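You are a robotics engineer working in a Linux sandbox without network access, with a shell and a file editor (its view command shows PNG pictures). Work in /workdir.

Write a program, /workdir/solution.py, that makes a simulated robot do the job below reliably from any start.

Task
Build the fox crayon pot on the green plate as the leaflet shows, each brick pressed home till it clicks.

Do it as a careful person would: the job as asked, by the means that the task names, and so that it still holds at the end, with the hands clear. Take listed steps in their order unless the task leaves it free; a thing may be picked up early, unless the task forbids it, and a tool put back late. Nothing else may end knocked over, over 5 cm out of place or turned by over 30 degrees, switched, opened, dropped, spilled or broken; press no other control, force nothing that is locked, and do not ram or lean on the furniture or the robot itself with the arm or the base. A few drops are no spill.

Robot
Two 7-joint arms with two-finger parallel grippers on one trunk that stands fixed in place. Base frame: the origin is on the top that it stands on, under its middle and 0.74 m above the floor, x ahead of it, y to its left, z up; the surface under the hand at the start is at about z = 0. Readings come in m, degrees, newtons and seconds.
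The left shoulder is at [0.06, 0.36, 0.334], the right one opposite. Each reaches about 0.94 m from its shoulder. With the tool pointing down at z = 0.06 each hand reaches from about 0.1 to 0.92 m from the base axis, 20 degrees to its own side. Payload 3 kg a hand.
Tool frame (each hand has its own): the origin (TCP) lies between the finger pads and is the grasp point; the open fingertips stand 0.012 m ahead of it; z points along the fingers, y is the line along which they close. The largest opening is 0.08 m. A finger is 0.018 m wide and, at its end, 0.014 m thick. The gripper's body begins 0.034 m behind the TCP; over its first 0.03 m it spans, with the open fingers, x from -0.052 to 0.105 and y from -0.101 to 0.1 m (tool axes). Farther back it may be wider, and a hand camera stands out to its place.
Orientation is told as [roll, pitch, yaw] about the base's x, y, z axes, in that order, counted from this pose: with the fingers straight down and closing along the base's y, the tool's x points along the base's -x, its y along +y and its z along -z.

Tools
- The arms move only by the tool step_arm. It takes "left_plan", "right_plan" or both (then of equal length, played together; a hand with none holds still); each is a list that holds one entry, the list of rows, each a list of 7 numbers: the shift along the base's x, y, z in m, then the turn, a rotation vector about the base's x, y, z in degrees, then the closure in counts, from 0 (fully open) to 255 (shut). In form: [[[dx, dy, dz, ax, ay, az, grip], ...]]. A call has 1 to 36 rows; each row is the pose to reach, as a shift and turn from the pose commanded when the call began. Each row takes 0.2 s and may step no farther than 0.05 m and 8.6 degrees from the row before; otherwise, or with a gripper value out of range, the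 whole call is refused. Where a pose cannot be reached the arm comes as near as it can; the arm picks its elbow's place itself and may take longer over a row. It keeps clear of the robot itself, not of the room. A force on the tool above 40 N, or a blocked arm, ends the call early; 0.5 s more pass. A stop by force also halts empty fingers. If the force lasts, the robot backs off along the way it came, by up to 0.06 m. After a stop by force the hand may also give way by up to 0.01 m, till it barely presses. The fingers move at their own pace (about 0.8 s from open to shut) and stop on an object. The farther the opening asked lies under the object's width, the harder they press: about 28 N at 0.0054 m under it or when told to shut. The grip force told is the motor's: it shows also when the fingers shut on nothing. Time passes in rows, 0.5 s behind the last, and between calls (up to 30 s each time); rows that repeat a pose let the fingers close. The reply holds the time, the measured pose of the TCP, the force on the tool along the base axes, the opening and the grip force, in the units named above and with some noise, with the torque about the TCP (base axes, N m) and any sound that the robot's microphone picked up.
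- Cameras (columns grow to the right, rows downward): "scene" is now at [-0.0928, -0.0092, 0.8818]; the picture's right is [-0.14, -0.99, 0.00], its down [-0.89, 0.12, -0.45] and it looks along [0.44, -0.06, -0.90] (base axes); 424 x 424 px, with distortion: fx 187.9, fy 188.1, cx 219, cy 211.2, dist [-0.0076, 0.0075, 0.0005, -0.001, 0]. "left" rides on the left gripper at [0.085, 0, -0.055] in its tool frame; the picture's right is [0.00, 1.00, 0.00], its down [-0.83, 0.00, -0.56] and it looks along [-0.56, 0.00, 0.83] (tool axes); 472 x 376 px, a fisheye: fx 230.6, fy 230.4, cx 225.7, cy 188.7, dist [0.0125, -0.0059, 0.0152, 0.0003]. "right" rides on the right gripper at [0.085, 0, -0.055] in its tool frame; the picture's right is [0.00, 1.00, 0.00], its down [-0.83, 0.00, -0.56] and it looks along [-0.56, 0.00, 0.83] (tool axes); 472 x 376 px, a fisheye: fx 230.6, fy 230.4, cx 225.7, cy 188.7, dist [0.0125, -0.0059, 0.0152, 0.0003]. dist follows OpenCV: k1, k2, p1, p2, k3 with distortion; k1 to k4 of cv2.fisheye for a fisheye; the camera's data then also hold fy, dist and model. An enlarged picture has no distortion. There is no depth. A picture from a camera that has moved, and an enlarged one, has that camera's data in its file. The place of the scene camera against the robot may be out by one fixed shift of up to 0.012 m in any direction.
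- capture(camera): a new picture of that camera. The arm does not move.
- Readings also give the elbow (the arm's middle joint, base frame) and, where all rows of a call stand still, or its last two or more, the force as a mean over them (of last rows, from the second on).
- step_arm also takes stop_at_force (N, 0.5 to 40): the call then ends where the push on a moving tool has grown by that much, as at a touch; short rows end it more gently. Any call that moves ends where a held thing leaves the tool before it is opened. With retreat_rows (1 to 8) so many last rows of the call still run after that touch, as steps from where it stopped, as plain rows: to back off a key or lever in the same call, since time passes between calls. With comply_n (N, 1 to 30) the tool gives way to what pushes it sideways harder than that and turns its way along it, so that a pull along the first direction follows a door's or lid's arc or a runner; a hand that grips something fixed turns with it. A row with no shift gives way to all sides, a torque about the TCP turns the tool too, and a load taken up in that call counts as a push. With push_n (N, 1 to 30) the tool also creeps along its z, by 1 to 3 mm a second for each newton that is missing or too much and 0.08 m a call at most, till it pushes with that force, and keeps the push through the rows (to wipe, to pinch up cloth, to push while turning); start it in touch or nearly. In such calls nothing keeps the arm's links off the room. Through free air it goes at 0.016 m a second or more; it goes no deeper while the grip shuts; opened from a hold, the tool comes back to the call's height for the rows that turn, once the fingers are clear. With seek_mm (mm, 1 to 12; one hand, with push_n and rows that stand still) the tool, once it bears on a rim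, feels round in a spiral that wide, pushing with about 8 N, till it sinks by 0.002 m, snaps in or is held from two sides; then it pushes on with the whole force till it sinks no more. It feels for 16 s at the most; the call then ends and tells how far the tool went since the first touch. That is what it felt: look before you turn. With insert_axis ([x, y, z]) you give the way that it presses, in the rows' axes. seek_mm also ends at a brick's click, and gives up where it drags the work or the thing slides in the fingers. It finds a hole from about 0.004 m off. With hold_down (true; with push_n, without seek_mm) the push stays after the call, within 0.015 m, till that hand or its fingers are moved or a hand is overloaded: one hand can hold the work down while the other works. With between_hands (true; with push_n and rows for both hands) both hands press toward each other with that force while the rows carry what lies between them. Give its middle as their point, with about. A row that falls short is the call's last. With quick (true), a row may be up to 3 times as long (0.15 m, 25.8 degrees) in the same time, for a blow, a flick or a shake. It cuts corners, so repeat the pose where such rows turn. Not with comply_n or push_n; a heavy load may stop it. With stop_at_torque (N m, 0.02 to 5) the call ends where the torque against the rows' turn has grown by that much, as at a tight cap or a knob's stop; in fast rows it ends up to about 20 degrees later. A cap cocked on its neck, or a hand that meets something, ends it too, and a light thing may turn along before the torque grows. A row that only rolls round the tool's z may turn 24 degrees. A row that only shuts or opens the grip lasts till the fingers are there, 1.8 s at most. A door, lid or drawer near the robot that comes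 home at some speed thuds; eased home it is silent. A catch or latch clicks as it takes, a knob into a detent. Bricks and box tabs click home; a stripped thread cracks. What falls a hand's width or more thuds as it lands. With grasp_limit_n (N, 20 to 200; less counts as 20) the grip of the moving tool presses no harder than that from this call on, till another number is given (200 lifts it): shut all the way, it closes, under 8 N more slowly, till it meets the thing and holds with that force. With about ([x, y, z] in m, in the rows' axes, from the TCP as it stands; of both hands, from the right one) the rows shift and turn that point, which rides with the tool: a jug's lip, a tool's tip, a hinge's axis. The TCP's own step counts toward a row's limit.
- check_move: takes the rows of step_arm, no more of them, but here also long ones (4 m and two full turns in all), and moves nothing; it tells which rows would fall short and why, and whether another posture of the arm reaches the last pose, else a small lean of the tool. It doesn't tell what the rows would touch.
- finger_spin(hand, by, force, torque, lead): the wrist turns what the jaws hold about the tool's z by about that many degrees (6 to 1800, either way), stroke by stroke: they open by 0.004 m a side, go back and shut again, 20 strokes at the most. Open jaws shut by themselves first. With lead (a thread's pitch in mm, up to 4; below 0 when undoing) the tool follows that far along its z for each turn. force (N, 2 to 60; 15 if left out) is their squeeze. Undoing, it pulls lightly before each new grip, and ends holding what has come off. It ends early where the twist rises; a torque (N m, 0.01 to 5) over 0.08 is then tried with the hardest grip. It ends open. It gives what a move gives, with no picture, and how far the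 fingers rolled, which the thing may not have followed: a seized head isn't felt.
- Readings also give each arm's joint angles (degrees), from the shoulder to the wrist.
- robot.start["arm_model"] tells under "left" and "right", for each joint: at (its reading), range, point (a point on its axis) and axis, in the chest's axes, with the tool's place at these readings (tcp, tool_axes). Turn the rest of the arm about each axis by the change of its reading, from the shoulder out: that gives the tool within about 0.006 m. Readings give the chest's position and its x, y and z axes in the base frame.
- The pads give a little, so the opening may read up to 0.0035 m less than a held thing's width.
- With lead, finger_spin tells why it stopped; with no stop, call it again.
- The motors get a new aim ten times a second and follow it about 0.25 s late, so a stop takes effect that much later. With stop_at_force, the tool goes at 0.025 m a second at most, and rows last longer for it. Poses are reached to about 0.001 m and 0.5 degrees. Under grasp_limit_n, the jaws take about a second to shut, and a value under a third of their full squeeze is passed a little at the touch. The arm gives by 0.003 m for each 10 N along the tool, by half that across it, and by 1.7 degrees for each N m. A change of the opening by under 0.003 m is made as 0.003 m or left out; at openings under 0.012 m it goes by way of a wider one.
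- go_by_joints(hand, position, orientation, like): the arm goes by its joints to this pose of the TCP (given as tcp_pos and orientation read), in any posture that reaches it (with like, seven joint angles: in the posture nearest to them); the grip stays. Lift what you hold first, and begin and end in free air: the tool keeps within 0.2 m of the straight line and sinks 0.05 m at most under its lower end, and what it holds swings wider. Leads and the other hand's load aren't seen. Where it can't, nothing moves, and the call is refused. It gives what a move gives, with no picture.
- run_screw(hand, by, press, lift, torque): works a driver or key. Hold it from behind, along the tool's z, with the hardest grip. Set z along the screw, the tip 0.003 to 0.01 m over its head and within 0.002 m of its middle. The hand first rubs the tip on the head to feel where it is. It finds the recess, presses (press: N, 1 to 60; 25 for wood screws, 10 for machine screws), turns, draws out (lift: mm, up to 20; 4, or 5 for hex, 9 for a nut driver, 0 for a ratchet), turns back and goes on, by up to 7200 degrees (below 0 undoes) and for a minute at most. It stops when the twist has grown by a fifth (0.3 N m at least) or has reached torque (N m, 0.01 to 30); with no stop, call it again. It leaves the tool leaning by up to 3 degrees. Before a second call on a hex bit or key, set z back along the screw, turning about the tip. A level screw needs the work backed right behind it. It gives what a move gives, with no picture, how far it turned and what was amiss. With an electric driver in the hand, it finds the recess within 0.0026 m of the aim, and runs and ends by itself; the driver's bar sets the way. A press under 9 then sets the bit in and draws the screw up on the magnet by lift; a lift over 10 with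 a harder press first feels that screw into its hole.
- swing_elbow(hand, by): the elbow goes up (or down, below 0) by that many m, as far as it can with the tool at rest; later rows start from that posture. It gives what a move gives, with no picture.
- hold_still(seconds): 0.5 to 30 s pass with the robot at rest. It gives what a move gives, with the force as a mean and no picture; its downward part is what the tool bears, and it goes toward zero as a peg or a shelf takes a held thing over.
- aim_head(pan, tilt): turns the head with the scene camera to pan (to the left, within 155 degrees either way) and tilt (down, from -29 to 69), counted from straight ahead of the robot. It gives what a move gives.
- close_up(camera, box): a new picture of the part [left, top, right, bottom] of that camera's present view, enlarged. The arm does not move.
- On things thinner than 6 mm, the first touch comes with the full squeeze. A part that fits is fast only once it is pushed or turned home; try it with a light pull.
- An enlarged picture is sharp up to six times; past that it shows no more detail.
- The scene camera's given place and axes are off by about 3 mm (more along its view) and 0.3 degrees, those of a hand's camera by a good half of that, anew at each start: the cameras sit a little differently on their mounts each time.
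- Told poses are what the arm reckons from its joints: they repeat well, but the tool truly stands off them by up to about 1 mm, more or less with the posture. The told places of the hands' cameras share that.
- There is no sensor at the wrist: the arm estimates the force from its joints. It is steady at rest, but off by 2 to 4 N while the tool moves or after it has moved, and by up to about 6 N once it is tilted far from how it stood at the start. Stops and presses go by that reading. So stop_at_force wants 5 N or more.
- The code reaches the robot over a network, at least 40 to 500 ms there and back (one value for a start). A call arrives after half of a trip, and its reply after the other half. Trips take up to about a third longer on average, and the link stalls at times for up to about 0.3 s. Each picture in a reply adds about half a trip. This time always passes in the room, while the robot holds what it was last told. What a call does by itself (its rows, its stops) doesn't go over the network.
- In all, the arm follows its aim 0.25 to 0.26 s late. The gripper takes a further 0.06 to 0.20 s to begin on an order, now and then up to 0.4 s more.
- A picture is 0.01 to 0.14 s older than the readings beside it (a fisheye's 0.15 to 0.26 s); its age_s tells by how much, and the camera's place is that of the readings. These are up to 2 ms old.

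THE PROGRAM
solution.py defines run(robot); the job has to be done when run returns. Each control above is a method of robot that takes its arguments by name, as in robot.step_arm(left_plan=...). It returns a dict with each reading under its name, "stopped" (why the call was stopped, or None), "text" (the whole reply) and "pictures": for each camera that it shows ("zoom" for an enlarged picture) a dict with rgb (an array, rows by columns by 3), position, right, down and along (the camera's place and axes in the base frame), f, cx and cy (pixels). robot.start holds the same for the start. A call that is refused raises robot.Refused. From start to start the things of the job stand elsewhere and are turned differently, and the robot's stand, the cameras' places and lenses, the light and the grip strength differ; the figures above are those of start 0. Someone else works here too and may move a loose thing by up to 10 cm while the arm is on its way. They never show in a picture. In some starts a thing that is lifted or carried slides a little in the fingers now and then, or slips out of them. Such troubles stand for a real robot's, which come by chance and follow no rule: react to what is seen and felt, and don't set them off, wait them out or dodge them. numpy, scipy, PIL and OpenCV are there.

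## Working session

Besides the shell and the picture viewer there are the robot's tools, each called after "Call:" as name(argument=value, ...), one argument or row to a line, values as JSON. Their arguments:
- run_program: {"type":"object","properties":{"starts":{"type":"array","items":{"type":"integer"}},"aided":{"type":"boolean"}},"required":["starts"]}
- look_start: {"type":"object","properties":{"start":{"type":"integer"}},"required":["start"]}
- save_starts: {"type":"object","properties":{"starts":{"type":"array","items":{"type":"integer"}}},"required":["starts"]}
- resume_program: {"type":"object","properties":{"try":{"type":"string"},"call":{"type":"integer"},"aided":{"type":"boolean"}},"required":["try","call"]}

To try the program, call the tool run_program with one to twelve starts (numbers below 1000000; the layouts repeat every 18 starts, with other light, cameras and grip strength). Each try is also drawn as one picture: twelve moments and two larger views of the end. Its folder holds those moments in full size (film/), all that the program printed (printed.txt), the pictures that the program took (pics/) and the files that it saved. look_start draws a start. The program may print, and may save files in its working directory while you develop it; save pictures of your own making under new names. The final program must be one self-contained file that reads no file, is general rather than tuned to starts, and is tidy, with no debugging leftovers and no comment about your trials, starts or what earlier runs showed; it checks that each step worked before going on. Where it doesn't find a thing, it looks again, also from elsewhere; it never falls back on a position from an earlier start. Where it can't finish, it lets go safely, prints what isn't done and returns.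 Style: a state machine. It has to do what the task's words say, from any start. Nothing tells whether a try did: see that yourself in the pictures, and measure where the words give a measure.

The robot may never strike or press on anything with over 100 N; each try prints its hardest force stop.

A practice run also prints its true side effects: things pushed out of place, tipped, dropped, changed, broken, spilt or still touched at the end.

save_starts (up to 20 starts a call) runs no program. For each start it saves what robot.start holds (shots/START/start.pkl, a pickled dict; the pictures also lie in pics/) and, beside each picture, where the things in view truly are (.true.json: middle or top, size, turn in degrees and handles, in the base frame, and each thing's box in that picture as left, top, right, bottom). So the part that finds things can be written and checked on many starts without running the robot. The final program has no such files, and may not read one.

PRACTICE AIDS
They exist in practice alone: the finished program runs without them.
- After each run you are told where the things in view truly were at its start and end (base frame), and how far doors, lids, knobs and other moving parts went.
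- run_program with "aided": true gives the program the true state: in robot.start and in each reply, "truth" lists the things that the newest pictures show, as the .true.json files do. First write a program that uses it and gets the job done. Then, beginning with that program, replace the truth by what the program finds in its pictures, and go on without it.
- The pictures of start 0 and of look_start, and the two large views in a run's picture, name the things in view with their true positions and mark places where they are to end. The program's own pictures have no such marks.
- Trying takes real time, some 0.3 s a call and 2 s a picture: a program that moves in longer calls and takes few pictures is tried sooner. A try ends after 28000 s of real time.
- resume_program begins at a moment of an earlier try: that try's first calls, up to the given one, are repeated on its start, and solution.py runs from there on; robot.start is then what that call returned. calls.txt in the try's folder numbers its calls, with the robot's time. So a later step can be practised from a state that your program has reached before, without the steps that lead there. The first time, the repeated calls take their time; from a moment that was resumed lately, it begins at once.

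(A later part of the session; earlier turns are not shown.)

```bash
cd /workdir/runs; grep -l "PLATE MOVED\|look_for_work" 0*/log.txt; echo; sed -n 322,345p 038_start35/log.txt | cut -c1-330; echo ----; sed -n 500,545p 038_start30/log.txt | cut -c1-300; echo ----; sed -n 450,480p 038_start32/log.txt | cut -c1-260
```

```text
016_start4/log.txt
025_start1/log.txt
025_start18/log.txt
025_start7/log.txt
026_start18/log.txt
026_start22/log.txt
026_start7/log.txt
030_start38/log.txt

> choose 784s
   check left (240.16 403.04 27.16) y21.53 t(-16.29 -6.38) 6 left hand would fall short: row 5, 6 (row 5: the arm would meet the robot's body; short by 0.039 m and 0.0 degrees; another posture of the arm reaches the last pose)
   check left (240.16 403.04 27.16) y21.53 t(-16.29 -6.38) 8 left hand would fall short: row 7, 8 (row 7: the arm would meet the robot's body; short by 0.04 m and 0.0 degrees; another posture of the arm reaches the last pose)
> grasp 786s
grasp left builds orange long hold (-0.00 -10.11 22.12) y-90.00 t(-0.00 -15.00) w 63.7 open 79.7 stretch 0.189 wind 53
   close (237.22 402.54 5.96) y111.49 t(-0.22 -0.09) 0.96 [0.9 1.  0.8]
> carry 796s
   check left (324.01 151.94 81.51) y104.90 t(-3.71 14.46) 5 left hand would fall short: row 1 (row 1: joint 4 at its end (1 is at the shoulder); short by 0.008 m and 0.0 degrees; another posture of the arm reaches the last pose)
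   check left (324.01 151.94 81.51) y104.90 t(-3.71 14.46) 6 left hand would fall short: row 1, 3 (row 1: joint 4 at its end (1 is at the shoulder); short by 0.008 m and 0.0 degrees; another posture of the arm reaches the last pose)
       585.2 left [0.2478, 0.4069, 0.0548] miss 158.6 F [0.4, -0.4, -1.5] w 0.0627   [-75.4, -71.8, 103.3, 173.8, 90.2, 81.0, -44.6]
   WOUND UP [-75.4, -71.8, 103.3, 173.8, 90.2, 81.0, -44.6]
   joints REFUSED left ([-80.4, -83.1, 65.2, 161.9, 63.9, 91.0, -42.4], 588.4)
      gains 0.79 [-215, -236, -405, -366]
   measure 0.89 0.79 rel (-0.08 -0.09 14.66) y-0.43 t(-0.11 0.28) held (-4.54 -0.10 -23.46) y90.01 t(-15.26 -0.16) work (282.45 184.38 0.61) y-75.03 t(-0.16 0.04)
> enter 812s
      gains 0.82 [-209, -213, -385, -337]
   measure 0.90 0.82 rel (-0.02 0.23 7.56) y0.19 t(-0.07 -0.15) held (-4.69 -0.24 -23.72) y90.05 t(-15.25 -0.24) work (282.22 184.23 0.50) y-75.08 t(-0.09 0.08)
       598.8 left [0.3251, 0.1511, 0.0703] miss 2.8 F [-1.4, 0.0, 7.4] w 0.0627   
      gains 0.82 [-203, -218, -365, -312]
   measure 0.88 0.82 rel (-0.04 -0.35 3.23) y-0.01 t(0.07 -0.22) held (-4.61 -0.15 -23.93) y89.91 t(-15.22 -0.07) work (282.84 184.35 0.38) y-74.88 t(-0.05 0.02)
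> press 822s
       602.3 left [0.3251, 0.1509, 0.067] miss 2.0 F [-1.5, 1.2, 8.4] w 0.0627   
> verify 841s
      gains 0.86 [-219, -217, -326, -292]
----
      gains 0.77 [-266, -300, -298, -384]
   measure 0.82 0.77 rel (-0.61 -0.14 2.67) y0.43 t(-0.30 0.67) held (-5.35 -0.31 -20.34) y-179.87 t(-0.02 -0.22) work (402.12 78.08 0.36) y-120.00 t(0.05 0.19)
> press 1125s
       836.5 left [0.4071, 0.1188, 0.0842] miss 1.7 F [2.5, 1.6, 2.6] w 0.0311 click  
> verify 1137s
      gains 0.79 [-292, -360, -314, -365]
   measure 0.87 0.79 rel (-1.11 -0.06 -0.87) y-0.40 t(0.63 -0.24) held (-4.66 -0.62 -49.08) y179.64 t(-0.70 0.02) work (401.99 77.42 0.61) y-120.15 t(-0.01 0.15)
DONE step 11: brown slope brick at studs (2, 3) clicked 839.5
> choose 1139s
> inspect 1139s
inspect [('brown', 'slope', '(210.48 313.14 5.56) y-84.72 t(-19.42 -1.64)', np.float64(0.77))]
> choose 1145s
> grasp 1147s
grasp left MOVES brown slope hold (-0.00 17.83 8.16) y90.00 t(-0.00 62.50) w 31.7 open 47.7 stretch 0.264 wind 66
   close (210.53 313.33 4.64) y-84.29 t(-18.68 -1.17) 0.86 [ 0.   0.2 -0.9]
       851.5 left [0.226, 0.3149, 0.0213] miss 0.0 F [3.7, -0.9, 1.3] w 0.0477  stopped in row 5 (left hand): the force on the tool changed by as much as was asked; the commanded pose now lies on the row's line, as far along as th 
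> choose 1153s
> inspect 1153s
inspect [('brown', 'slope', '(210.39 313.28 5.34) y-84.56 t(-19.42 -1.66)', np.float64(0.79))]
> choose 1157s
   joints left [25.8, -29.7, -8.1, 157.1, -2.5, 87.4, 3.3] -> [-31.5, -33.7, 0.6, 141.0, 0.6, 72.8, -31.1] 2.5s
> grasp 1161s
grasp right MOVES brown slope hold (0.00 17.21 14.71) y-90.00 t(0.00 34.50) w 31.7 open 47.7 stretch 0.633 wind 64
   close (208.67 313.24 4.52) y-84.11 t(-18.29 -1.93) 0.90 [-1.7 -0.  -0.8]
> set_down 1173s
set_down (259.63 270.10 8.24) y162.40 t(1.36 4.29)
> choose 1191s
> inspect 1191s
       887.7 right [0.2547, 0.2547, 0.2289] miss 31.1 F [0.5, 0.0, -0.6] w 0.0429   [74.5, 15.5, -1.8, 126.6, 2.5, 7.9, -1.9]
   WOUND UP [74.5, 15.5, -1.8, 126.6, 2.5, 7.9, -1.9]
   joints right [70.7, 19.3, -2.7, 103.4, 0.8, 57.4, -4.9] -> [-15.9, -41.4, -0.4, 146.3, -0.3, 75.0, -16.2] 3.3s
   joints left [-9.5, -10.1, 34.7, 155.1, 5.7, 64.5, -4.9] -> [22.7, -8.4, 1.6, 155.2, 0.1, 64.2, -0.1] 1.9s
inspect [('brown', 'slope', '(259.32 268.71 4.95) y164.21 t(-0.05 0.58)', np.float64(0.85))]
> choose 1202s
> grasp 1203s
grasp left builds brown slope hold (-8.11 0.00 22.12) y180.00 t(-15.00 0.00) w 31.7 open 47.7 stretch 0.212 wind 54
   close (259.71 268.77 5.83) y164.37 t(-0.08 0.24) 0.91 [0.4 0.1 0.9]
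> carry 1211s
      gains 0.77 [-439, -461, -516, -616]
   measure 0.82 0.77 rel (-0.89 -0.90 33.65) y-0.09 t(0.46 0.46) held (-2.15 0.11 -23.31) y179.98 t(-15.57 -0.47) work (402.19 77.81 0.48) y-120.06 t(0.02 0.24)
> enter 1220s
      gains 0.77 [-371, -361, -407, -477]
   measure 0.84 0.77 rel (0.25 -0.10 7.63) y-0.08 t(-0.46 -0.05) held (-2.38 -0.01 -23.05) y179.94 t(-14.89 -0.48) work (402.20 77.81 0.54) y-120.08 t(0.00 0.29)
      gains 0.77 [-361, -320, -362, -412]
   measure 0.80 0.77 rel (-0.56 -0.40 2.34) y0.67 t(0.29 0.33) held (-1.92 0.30 -23.05) y-179.53 t(-15.24 -1.06) work (402.21 78.25 0.55) y-120.25 t(-0.00 0.30)
> press 1232s
----
inspect [('blue', 'round', '(429.50 287.85 4.42) y10.35 t(-0.50 0.46)', np.float64(0.86))]
> choose 907s
> grasp 908s
grasp left builds blue round hold (3.18 -3.18 30.50) y-45.00 t(0.00 0.00) w 31.7 open 47.7 stretch 0.305 wind 22
   close (429.36 287.49 5.58) y10.41 t(-0.29 0.49) 0.92 [-0.1 -0.4  1.2]
> carry 913s
      gains 0.84 [-523, -495, -498, -507]
   measure 0.85 0.84 rel (1.77 -2.13 33.45) y0.38 t(-0.73 0.18) held (-4.33 0.07 -30.36) y45.30 t(-0.38 -0.30) work (300.75 44.42 0.43) y-81.08 t(-0.06 0.09)
> enter 921s
      gains 0.86 [-351, -358, -360, -347]
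   measure 0.79 0.86 rel (1.32 -0.87 7.44) y0.22 t(-0.16 -0.20) held (-4.42 0.40 -30.68) y45.48 t(-0.46 -0.69) work (300.81 44.29 0.40) y-81.13 t(-0.11 0.07)
       702.0 left [0.2872, 0.0063, 0.0784] miss 2.1 F [-2.5, 2.9, 4.6] w 0.0308 pop  
      gains 0.87 [-332, -339, -341, -316]
   measure 0.80 0.87 rel (0.41 -0.23 2.94) y0.12 t(0.45 -0.45) held (-5.01 0.20 -30.22) y45.35 t(0.11 -0.34) work (301.49 44.94 0.45) y-81.07 t(-0.10 0.10)
> press 933s
> verify 939s
      gains 0.87 [-380, -379, -383, -348]
   measure 0.83 0.87 rel (0.15 0.01 3.04) y0.15 t(0.60 -0.77) held (-4.49 0.79 -58.18) y45.76 t(0.19 -0.76) work (301.34 44.65 0.44) y-81.18 t(-0.05 0.01)
> tamp 941s
       712.3 left [0.291, 0.0098, 0.0807] miss 2.3 F [0.5, 0.0, 6.9] w 0.0 click  
> verify 952s
      gains 0.88 [-321, -354, -357, -311]
   measure 0.83 0.88 rel (-0.16 0.27 0.06) y0.06 t(0.46 -0.34) held (0.50 0.22 -55.82) y45.31 t(0.73 0.12) work (301.17 43.97 0.49) y-81.25 t(-0.03 0.07)
DONE step 10: blue round brick at studs (6, 3) clicked 714.8
> choose 954s
> inspect 954s
inspect [('brown', 'slope', '(459.64 464.82 3.74) y-51.34 t(-0.68 1.05)', np.float64(0.87))]
> choose 960s
> grasp 961s
grasp left builds brown slope hold (-5.00 0.00 20.20) y0.00 t(0.00 0.00) w 31.7 open 47.7 stretch 0.338 wind -22
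   close (459.56 464.42 5.59) y-50.89 t(-0.23 0.21) 0.90 [-0.1 -0.4  1.9]
```

```bash
cd /workdir/runs; grep -n "pop" 0*/log.txt | cut -c1-220; grep -h -i "pop" 038_start32/calls.txt | head -3 | cut -c1-600; grep -n "look_for_work" -B8 -A6 030_start38/log.txt | grep -v gains | cut -c1-230
```

```text
017_start4/log.txt:468:       722.4 left [0.379, -0.047, 0.0836] miss 0.1 F [0.9, 1.7, 0.8] w 0.0308 pop  
038_start32/log.txt:461:       702.0 left [0.2872, 0.0063, 0.0784] miss 2.1 F [-2.5, 2.9, 4.6] w 0.0308 pop  
69-       135.2 left [0.3378, 0.0881, 0.0293] miss 2.6 F [0.1, 0.7, 5.2] w 0.0628   
70-   ALIAS 0.88 [0.52 0.93 0.63 0.54]
71-   measure 0.87 0.94 rel (-0.03 -16.42 3.08) y-0.02 t(0.07 0.03) held (0.43 -0.03 -19.63) y89.99 t(-0.44 0.11) work (370.41 103.00 0.18) y-92.09 t(-0.05 0.12)
72-> back_off 220s
73-   BACK OFF
74-   measure 0.87 0.91 rel (-0.02 -16.40 3.03) y-0.01 t(0.06 -0.03) held (0.05 -0.26 -19.57) y90.07 t(-0.39 0.13) work (370.14 103.15 7.72) y-92.12 t(0.07 0.12)
75-> carry 231s
76-   measure 0.87 0.25 rel (-1.50 -5.61 35.64) y0.46 t(-0.31 -0.83) held (0.17 -0.17 -19.78) y90.01 t(-0.39 0.15) work (372.09 107.13 -0.27) y-92.65 t(0.50 0.90)
77:> look_for_work 236s
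78-   joints left [14.8, -17.5, 24.3, 144.1, 9.3, 52.1, -7.5] -> [38.5, -15.9, 1.0, 144.3, 0.6, 51.6, -0.8] 1.6s
79-ERROR Traceback (most recent call last):
80-  File "solution.py", line 2020, in run
81-    state, errors = state(), 0
82-                    ~~~~~^^
83:  File "solution.py", line 1898, in look_for_work
84-    raise Trouble("the plate was not found again")
85-<run_path>.Trouble: the plate was not found again
86-
87-> give_up 259s
88-set_down (180.00 70.00 7.00) y22.49 t(0.00 -0.00)
89-       160.0 left [0.1799, 0.0701, 0.029] miss 0.0 F [1.2, -0.4, -0.5] w 0.0628  stopped in row 5 (left hand): the force on the tool changed by as much as was asked; the commanded pose now lies on the row's line, as far along a
```

```bash
cd /workdir/runs; sed -n 455,480p 017_start4/log.txt | grep -v gains | cut -c1-220; sed -n 425,449p 038_start32/log.txt | grep -v gains | cut -c1-220; ls 038_start32 | grep "_m1[4-9]\|finish" | tr '\n' ' '; grep -n " 70[0-9]\.\| 69[5-9]\." 038_start32/calls.txt | cut -c1-200 | head -20
```

```text
> inspect 987s
inspect [('brown', 'slope', '(377.46 284.51 4.83) y87.43 t(0.17 -0.81)', np.float64(0.86))]
> choose 991s
> grasp 991s
grasp left builds brown slope hold (-5.00 0.00 20.20) y180.00 t(0.00 0.00) w 31.7 open 47.7 stretch 0.261 wind -33
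   close (377.64 284.08 5.44) y87.32 t(0.01 -0.39) 0.83 [ 0.2 -0.4  0.6]
> carry 999s
   measure 0.77 0.78 rel (0.29 -0.19 34.09) y0.29 t(-0.84 -0.48) held (-5.41 0.07 -19.61) y179.90 t(0.72 0.27) work (396.91 -10.48 0.13) y-92.09 t(0.10 -0.08)
> enter 1006s
   measure 0.78 0.78 rel (0.08 -0.51 7.97) y-0.08 t(0.05 0.05) held (-5.43 -0.03 -19.36) y-179.84 t(0.74 0.14) work (396.51 -10.03 0.40) y-91.86 t(0.09 -0.20)
   measure 0.76 0.80 rel (-0.17 0.01 2.52) y-0.33 t(-0.04 -0.23) held (-5.72 0.12 -19.22) y179.77 t(0.69 0.39) work (396.62 -9.89 0.28) y-91.99 t(0.06 -0.15)
> press 1017s
       721.4 left [0.3791, -0.047, 0.0835] miss 0.1 F [1.0, 1.1, 1.6] w 0.0308 click  
       722.4 left [0.379, -0.047, 0.0836] miss 0.1 F [0.9, 1.7, 0.8] w 0.0308 pop  
> verify 1034s
   measure 0.79 0.81 rel (0.65 0.08 0.31) y-0.25 t(-0.71 0.22) held (-6.45 -0.18 -48.84) y179.60 t(1.55 0.45) work (396.30 -9.99 0.53) y-91.84 t(0.07 -0.14)
DONE step 11: brown slope brick at studs (6, 3) clicked 725.5
> choose 1035s
> inspect 1040s
inspect [('white', 'round', '(256.80 -405.91 6.37) y42.61 t(1.04 0.02)', np.float64(0.87))]
> choose 1043s
> grasp 1043s
grasp right builds white round hold (2.20 -2.20 22.12) y-45.00 t(10.55 -10.55) w 31.7 open 47.7 stretch 0.196 wind -34
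   close (256.80 -404.71 5.99) y42.58 t(-0.51 0.20) 0.87 [-0.   1.2 -0.4]
> carry 1050s
   measure 0.77 0.76 rel (1.46 0.09 33.11) y-0.18 t(-0.25 -0.01) held (3.20 0.65 -22.23) y45.96 t(-15.22 0.12) work (396.16 -10.56 0.14) y-91.82 t(-0.18 -0.02)
grasp left builds blue round hold (3.18 -3.18 30.50) y135.00 t(0.00 0.00) w 31.7 open 47.7 stretch 0.363 wind -44
   close (164.09 -66.29 -0.60) y60.49 t(0.44 -0.19) 0.89 [-0.4 -0.2 -0.7]
> carry 865s
   measure 0.88 0.75 rel (0.75 -1.55 33.89) y-0.36 t(0.13 -0.26) held (4.77 -0.02 -29.72) y-135.24 t(-0.13 -0.10) work (300.11 45.17 0.70) y-81.28 t(-0.18 0.02)
> enter 873s
   measure 0.88 0.76 rel (0.71 -0.96 7.70) y0.11 t(0.19 -0.24) held (4.50 0.23 -29.85) y-135.10 t(-0.29 -0.10) work (300.15 45.27 0.54) y-81.21 t(-0.25 0.13)
       665.1 left [0.2758, 0.0763, 0.0779] miss 2.5 F [-2.3, 2.0, 5.9] w 0.0308   
   measure 0.88 0.77 rel (-0.51 0.42 2.73) y0.11 t(0.27 0.37) held (4.55 0.39 -29.83) y-134.96 t(-0.28 -0.26) work (300.11 45.15 0.68) y-81.07 t(-0.21 0.14)
> press 883s
       667.4 left [0.2758, 0.0763, 0.0779] miss 2.5 F [-1.0, 0.8, 0.6] w 0.0371   
> verify 889s
   measure 0.89 0.82 rel (-0.47 0.40 2.51) y0.04 t(0.19 0.24) held (5.00 -0.77 -58.09) y-135.06 t(-0.24 -0.05) work (299.85 45.28 0.58) y-81.10 t(-0.16 0.06)
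> tamp 890s
       675.2 left [0.2793, 0.074, 0.0806] miss 2.0 F [-3.0, 2.3, 6.8] w 0.0 click  
> verify 899s
   measure 0.87 0.83 rel (0.13 -0.14 0.05) y0.02 t(-0.25 0.27) held (0.66 -0.65 -55.12) y-135.01 t(0.28 -0.17) work (300.25 44.07 0.73) y-81.03 t(-0.18 0.07)
DONE step 10: blue round brick at studs (2, 3) clicked 677.7
> choose 901s
> inspect 902s
   joints left [38.6, -6.0, -28.3, 154.6, -5.8, 31.0, 4.0] -> [12.1, -5.3, -1.0, 154.7, -0.5, 30.9, 0.1] 1.7s
094_m14.jpg 095_m14.jpg 096_m14.jpg 097_m14.jpg 100_m15.jpg 101_m15.jpg 102_m15.jpg 103_m15.jpg 104_m15.jpg 107_m16.jpg 108_m16.jpg 109_m16.jpg 110_m16.jpg 111_m16.jpg 114_m17.jpg 115_m17.jpg 116_m17.jpg 117_m17.jpg 120_m18.jpg 121_m18.jpg 122_m18.jpg 123_m18.jpg 126_m19.jpg 127_m19.jpg 128_m19.jpg 129_m19.jpg 130_finish.jpg 493:493 695.9 s step_arm
494:494 696.0 s close_up
495:495 699.0 s step_arm
496:496 699.0 s close_up
497:497 702.0 s step_arm
498:498 702.1 s close_up
499:499 704.5 s step_arm
500:500 706.1 s step_arm
501:501 706.2 s close_up
502:502 708.1 s step_arm
503:503 709.7 s step_arm
```

```bash
cd /workdir/runs/038_start32; python3 -c "
import cv2,numpy as np
L=lambda n: cv2.resize(cv2.imread(n),(900,900),interpolation=cv2.INTER_CUBIC)
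cv2.imwrite('/tmp/a.png',np.vstack([np.hstack([L('108_m16.jpg'),L('109_m16.jpg')]),np.hstack([L('110_m16.jpg'),L('111_m16.jpg')])]))"; sed -n 480,540p log.txt | grep -v gains | grep "click\|pop\|DONE\|finish\|miss" | cut -c1-200; cat printed.txt
```

```text
       740.5 left [0.2803, 0.0763, 0.0867] miss 2.2 F [-1.7, 3.3, 8.1] w 0.0308   
       743.6 left [0.281, 0.0755, 0.084] miss 2.2 F [-0.1, 1.5, 6.4] w 0.0308 click  
DONE step 11: brown slope brick at studs (2, 3) clicked 746.6
       777.0 right [0.292, 0.0071, 0.088] miss 2.1 F [-0.2, -4.0, 8.6] w 0.0308   
       780.2 right [0.2923, 0.0082, 0.0851] miss 1.9 F [0.6, -0.6, 5.8] w 0.0308 click, click  
DONE step 11: brown slope brick at studs (6, 3) clicked 783.7
       815.0 left [0.3507, 0.0512, 0.0863] miss 2.0 F [-3.8, 2.4, 9.1] w 0.03   
       818.3 left [0.3508, 0.0512, 0.0835] miss 2.1 F [-2.4, -0.7, 9.4] w 0.03 click  
The fox crayon pot is built.
```

View /tmp/a.png

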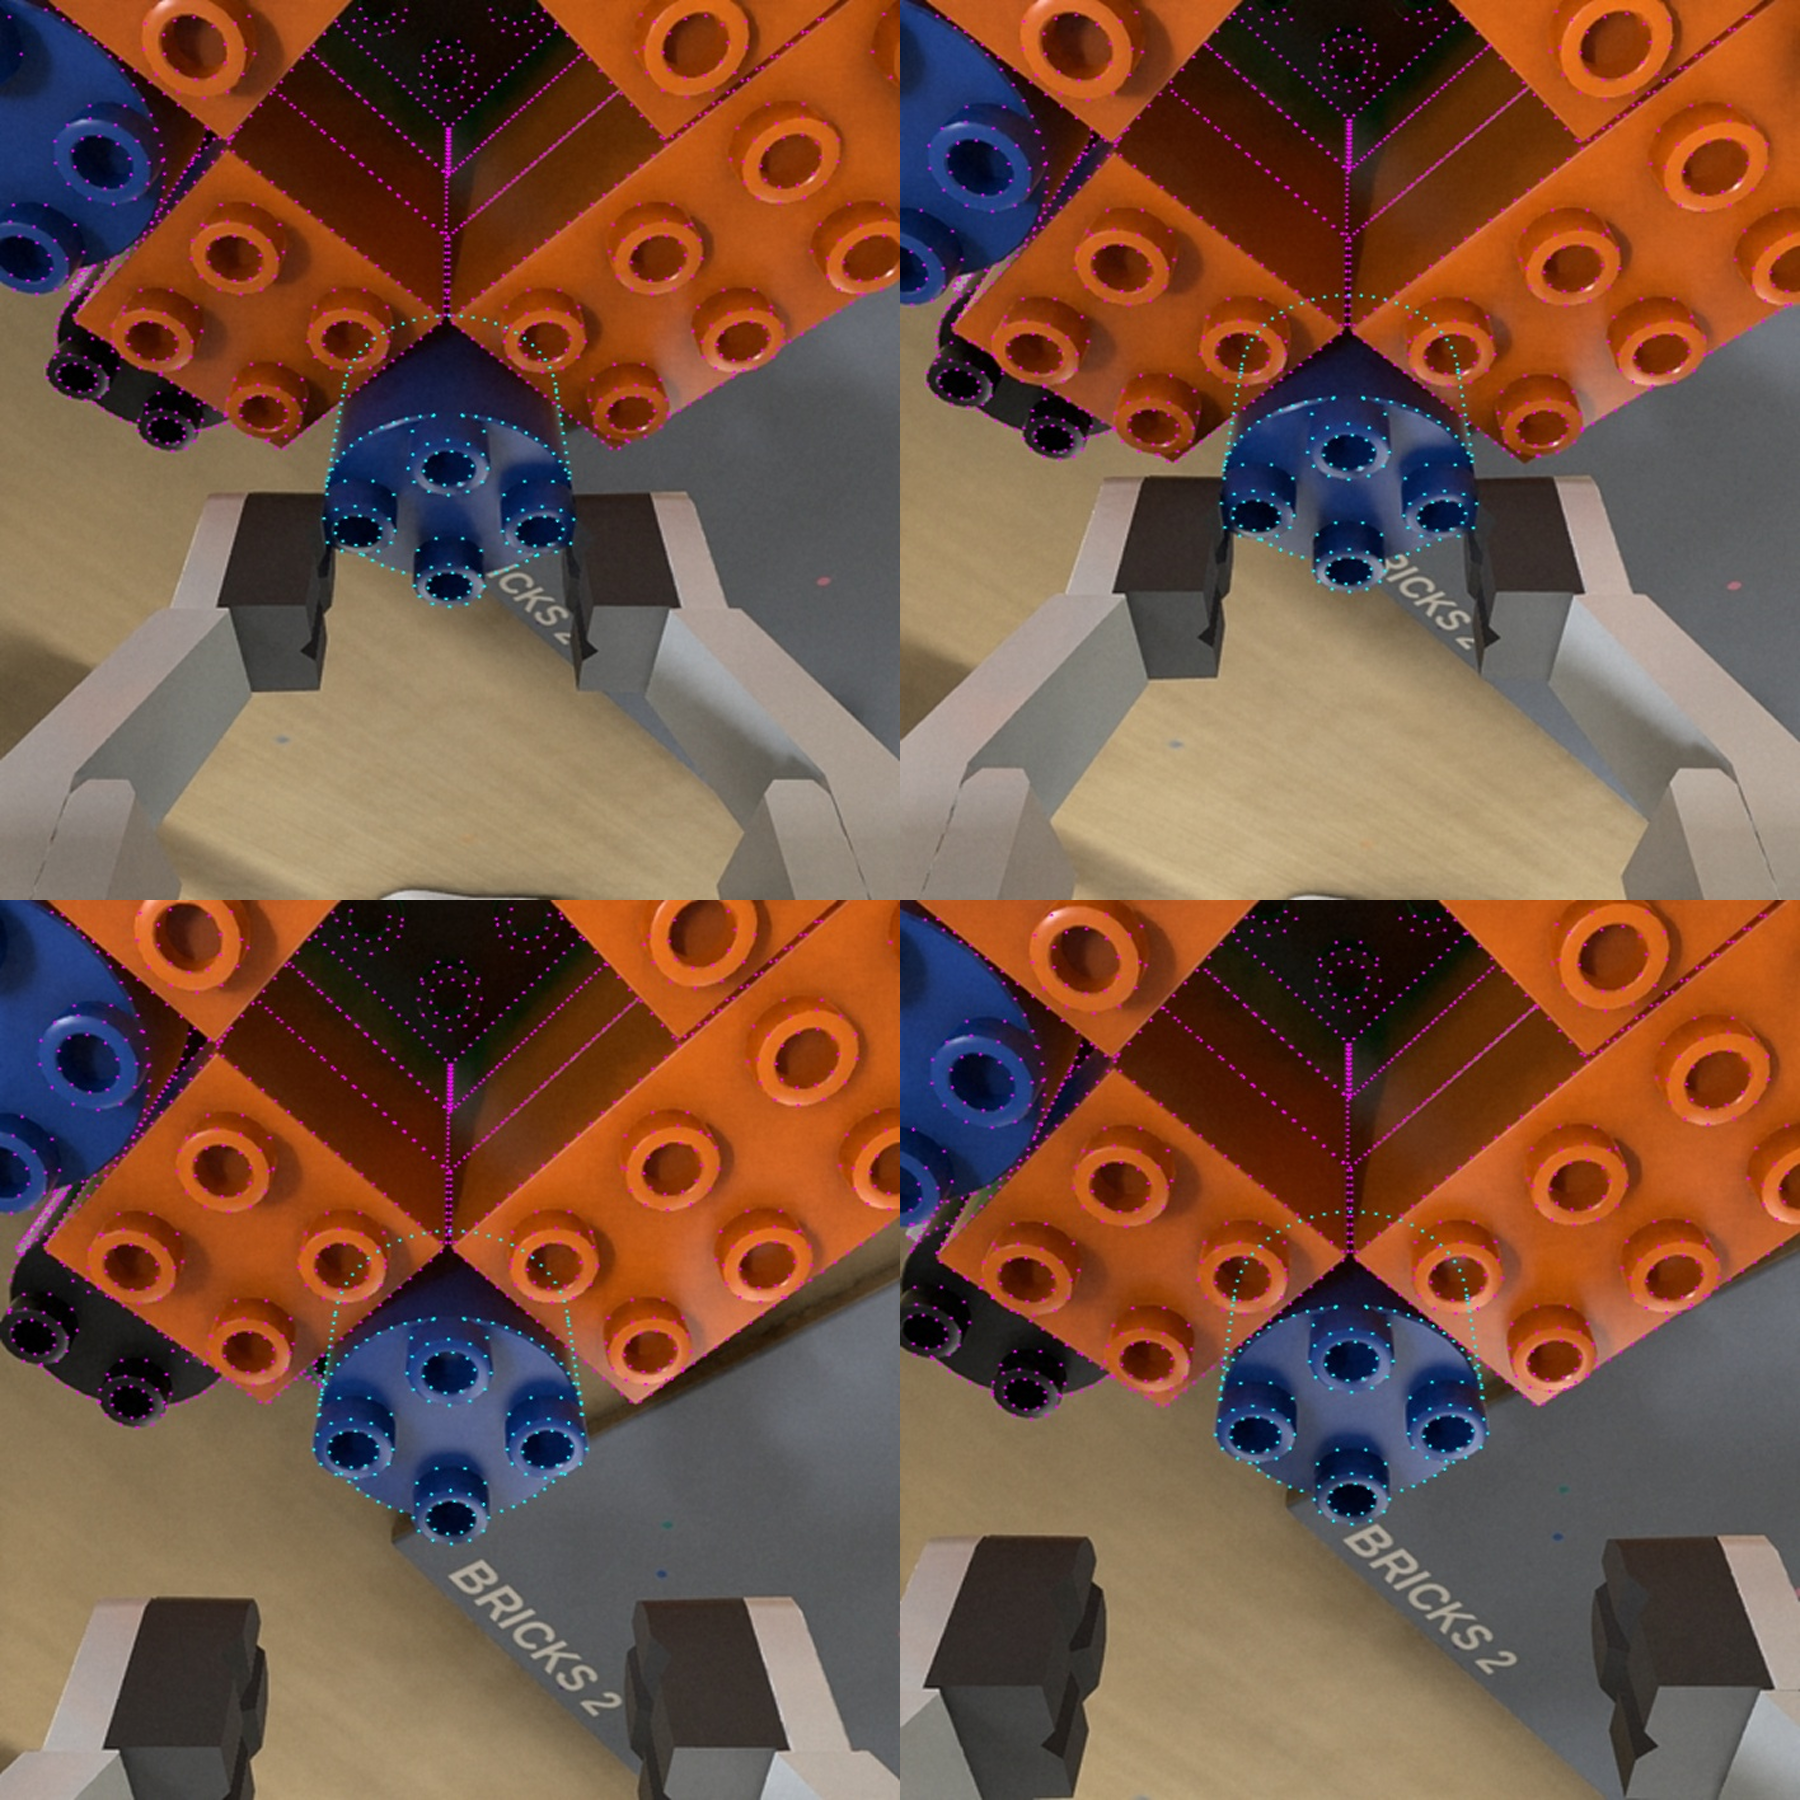

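```bash
cd /workdir/runs; for d in 0*/; do f=$d/log.txt; [ -f $f ] || continue; n=$(grep -c "^DONE" $f); [ $n -gt 0 ] || continue; c=$(grep "miss" $f | grep -o "click" | wc -l); p=$(grep "miss" $f | grep -o " pop" | wc -l); if [ $((c-p)) != $n ] || [ $p != 0 ]; then echo "$d done $n clicks $c pops $p"; fi; done; grep -c "^DONE" 0*/log.txt | awk -F: '{s+=$2} END{print s}'; grep -n "click, click" 0*/log.txt | cut -c1-200; grep -n SILENT 0*/log.txt | head; grep -h " miss " 0*/log.txt | sed 's/.* w [0-9.]* //; s/stopped.*//; s/\[.*//' | sort | uniq -c | sort -rn | head
```

```text
017_start4/ done 20 clicks 20 pops 1
038_start32/ done 20 clicks 21 pops 1
771
038_start32/log.txt:515:       780.2 right [0.2923, 0.0082, 0.0851] miss 1.9 F [0.6, -0.6, 5.8] w 0.0308 click, click  
030_start41/log.txt:476:DONE step 11: brown slope brick at studs (6, 3) SILENT 1007.6
    901   
    744 click  
     50  
     26 click 
      4 thud 
      2 pop  
      1 thud, thud  
      1 thud  
      1 click, click  
```

```bash
cd /workdir; sed -n 503,512p runs/038_start32/calls.txt; cat > dev/exp_pop.py <<'EOF'
import numpy as np
def run(robot):
    last = robot.start
    print(last.get("heard"), last["left_tcp_pos"], last["left_orientation"], last["clock"])
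    W = np.array([0.30117, 0.04397]); a = np.radians(-81.25)
    R = np.array([[np.cos(a), -np.sin(a)], [np.sin(a), np.cos(a)]])
    aim = np.array(last["left_tcp_pos"])
    def go(points):
        nonlocal aim
        r = robot.step_arm(left_plan=[[[*map(float, np.array(p) - aim), 0, 0, 0, 255] for p in points]])
        aim = np.array(r["left_tcp_pos"]) if r["stopped"] else np.array(points[-1])
        return r
    for u, v, layer in SPOTS:
        xy = W + R @ (np.array([u - 4, v - 4]) * 0.016)
        z = 0.0005 + 0.0064 + (layer + 1) * 0.0192 + 0.0042 + 0.012
        go([[*aim[:2], 0.1]] * 2)
        go([[*(aim[:2] + (xy - aim[:2]) * k / 4), 0.1] for k in (1, 2, 3, 4, 4)] + [[*xy, z + 0.003]] * 3)
        for d in (0.001, 0.003, 0.005, 0.007, 0.009, 0.011):
            r = go([[*xy, z - d]] * 3)
            print((u, v, layer), d, r["left_tcp_pos"], r["left_force"], r.get("heard"), (r["stopped"] or "")[:40])
            if r.get("heard"): print(r["text"][-300:])
    go([[*aim[:2], 0.11]] * 2)
SPOTS = [(6, 3, 2), (4, 3, 2), (6, 6, 2), (2, 3, 2)]
EOF
cp dev/exp_pop.py solution.py
```

```text
503 709.7 s step_arm
504 712.3 s step_arm
505 713.6 s step_arm
506 714.8 s step_arm
507 714.9 s close_up
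508 715.7 s check_move
509 720.1 s step_arm
510 721.9 s step_arm
511 722.0 s close_up
512 722.6 s check_move
```

Call:
resume_program(
  try="038_start32",
  call=506,
)

```text
start 32: the program ran to its end; ended at 757 s after 33 calls; force stops 1, the hardest at 42 N; side effects: none; picture: runs/041_start32/film.png
truly, at the start (base frame, m): green base plate middle [0.29, 0.045, 0.005], turned -81.0 degrees; white two-by-four brick middle [0.331, -0.119, 0.018], turned 88.0 degrees; white two-by-two brick middle [0.254, -0.304, 0.018], turned -139.0 degrees; white two-by-two brick middle [0.14, -0.21, 0.012], turned -157.0 degrees; orange two-by-two brick middle [0.39, -0.232, 0.018], turned 153.0 degrees; orange two-by-four brick middle [0.421, -0.326, 0.018], turned -53.0 degrees; orange two-by-four brick middle [0.465, 0.361, 0.018], turned -48.0 degrees; orange two-by-four brick middle [0.44, -0.179, 0.018], turned -175.0 degrees; orange two-by-four brick middle [0.381, 0.466, 0.018], turned -92.0 degrees; orange two-by-four brick middle [0.32, 0.215, 0.018], turned -134.0 degrees; orange two-by-four brick middle [0.328, -0.215, 0.018], turned -91.0 degrees; black round brick middle [0.386, 0.368, 0.018], turned 144.0 degrees; orange two-by-two brick middle [0.264, 0.445, 0.018], turned -2.0 degrees; orange two-by-four brick middle [0.315, 0.43, 0.018], turned -88.0 degrees; orange two-by-four brick middle [0.382, 0.289, 0.018], turned -91.0 degrees; orange two-by-two brick middle [0.444, -0.1, 0.018], turned 82.0 degrees
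truly, at the end (base frame, m): green base plate middle [0.301, 0.043, 0.005], turned -81.0 degrees; white two-by-four brick middle [0.269, 0.038, 0.018], turned 9.0 degrees; white two-by-two brick middle [0.29, 0.009, 0.018], turned -81.0 degrees; orange two-by-two brick middle [0.312, 0.077, 0.057], turned -81.0 degrees; orange two-by-four brick middle [0.328, 0.08, 0.037], turned 9.0 degrees; orange two-by-four brick middle [0.346, 0.067, 0.018], turned -81.0 degrees; orange two-by-four brick middle [0.283, 0.057, 0.037], turned -81.0 degrees; orange two-by-four brick middle [0.351, 0.035, 0.037], turned -81.0 degrees; orange two-by-four brick middle [0.338, 0.017, 0.018], turned -171.0 degrees; orange two-by-four brick middle [0.306, 0.012, 0.037], turned -171.0 degrees; black round brick middle [0.254, 0.036, 0.037], turned 9.0 degrees; orange two-by-two brick middle [0.285, 0.041, 0.057], turned -81.0 degrees; orange two-by-four brick middle [0.346, 0.067, 0.057], turned -81.0 degrees; orange two-by-four brick middle [0.338, 0.017, 0.057], turned -171.0 degrees; orange two-by-two brick middle [0.312, 0.077, 0.018], turned 9.0 degrees; blue round brick middle [0.28, 0.072, 0.057], turned -81.0 degrees
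None [0.2907, 0.011, 0.1009] [0.1, -0.2, -126.5] 714.8
(6, 3, 2) 0.001 [0.2906, 0.0095, 0.0806] [-0.3, -0.9, 4.0] None 
(6, 3, 2) 0.003 [0.2906, 0.0094, 0.0806] [0.3, 1.2, 9.7] None 
(6, 3, 2) 0.005 [0.2906, 0.0094, 0.0805] [-0.8, 3.0, 15.7] None 
(6, 3, 2) 0.007 [0.2906, 0.0093, 0.0805] [-2.1, 4.7, 21.8] None 
(6, 3, 2) 0.009 [0.2907, 0.0092, 0.0805] [-3.1, 6.3, 27.5] None 
(6, 3, 2) 0.011 [0.2907, 0.009, 0.0805] [-3.6, 5.1, 32.6] None 
(4, 3, 2) 0.001 [0.2848, 0.0407, 0.0806] [-1.1, 2.0, 4.6] None 
(4, 3, 2) 0.003 [0.2849, 0.0406, 0.0805] [-2.1, 3.6, 9.9] None 
(4, 3, 2) 0.005 [0.285, 0.0404, 0.0805] [-3.2, 5.2, 16.3] None 
(4, 3, 2) 0.007 [0.2855, 0.0402, 0.0806] [-4.3, 6.7, 22.5] None 
(4, 3, 2) 0.009 [0.2855, 0.0402, 0.0806] [-5.8, 6.3, 28.5] None 
(4, 3, 2) 0.011 [0.2855, 0.0401, 0.0806] [-7.1, 8.0, 34.9] None 
(6, 6, 2) 0.001 [0.3374, 0.0162, 0.0807] [-2.4, 1.4, 5.4] click 
ht_finger_force: 0.1
right_joint angles: [-22.3, -39.3, 0.8, 144.9, 0.5, 74.5, -21.7]
right_elbow: [-0.066, -0.3069, 0.6311]
left joints allow a turn about the tool's z of: [180.0, -240.0]
chest position: [0.0, 0.0, 0.3341]
chest axes: [[1.0, 0.0, 0.0], [0.0, 1.0, 0.0], [0.0, 0.0, 1.0]]
heard: click
(6, 6, 2) 0.003 [0.3375, 0.0162, 0.0806] [-3.9, 3.0, 10.9] None 
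(6, 6, 2) 0.005 [0.3376, 0.016, 0.0806] [-5.2, 4.4, 16.6] None 
(6, 6, 2) 0.007 [0.3377, 0.016, 0.0806] [-5.6, 2.5, 21.8] None 
(6, 6, 2) 0.009 [0.3377, 0.016, 0.0804] [-4.4, 4.6, 26.6] None 
(6, 6, 2) 0.011 [0.3377, 0.0159, 0.0804] [-6.0, 6.2, 32.6] None 
(2, 3, 2) 0.001 [0.28, 0.0726, 0.0804] [-2.0, 3.2, 3.6] None 
(2, 3, 2) 0.003 [0.2802, 0.0724, 0.0804] [-3.1, 4.8, 10.4] None 
(2, 3, 2) 0.005 [0.2803, 0.0722, 0.0804] [-4.5, 6.5, 17.6] None 
(2, 3, 2) 0.007 [0.2805, 0.0721, 0.0805] [-5.5, 7.0, 25.3] None 
(2, 3, 2) 0.009 [0.2805, 0.0721, 0.0805] [-7.3, 6.8, 32.2] None 
(2, 3, 2) 0.011 [0.2806, 0.0719, 0.0805] [-3.7, 0.4, 9.3] None stopped in row 3 (left hand): the force
```

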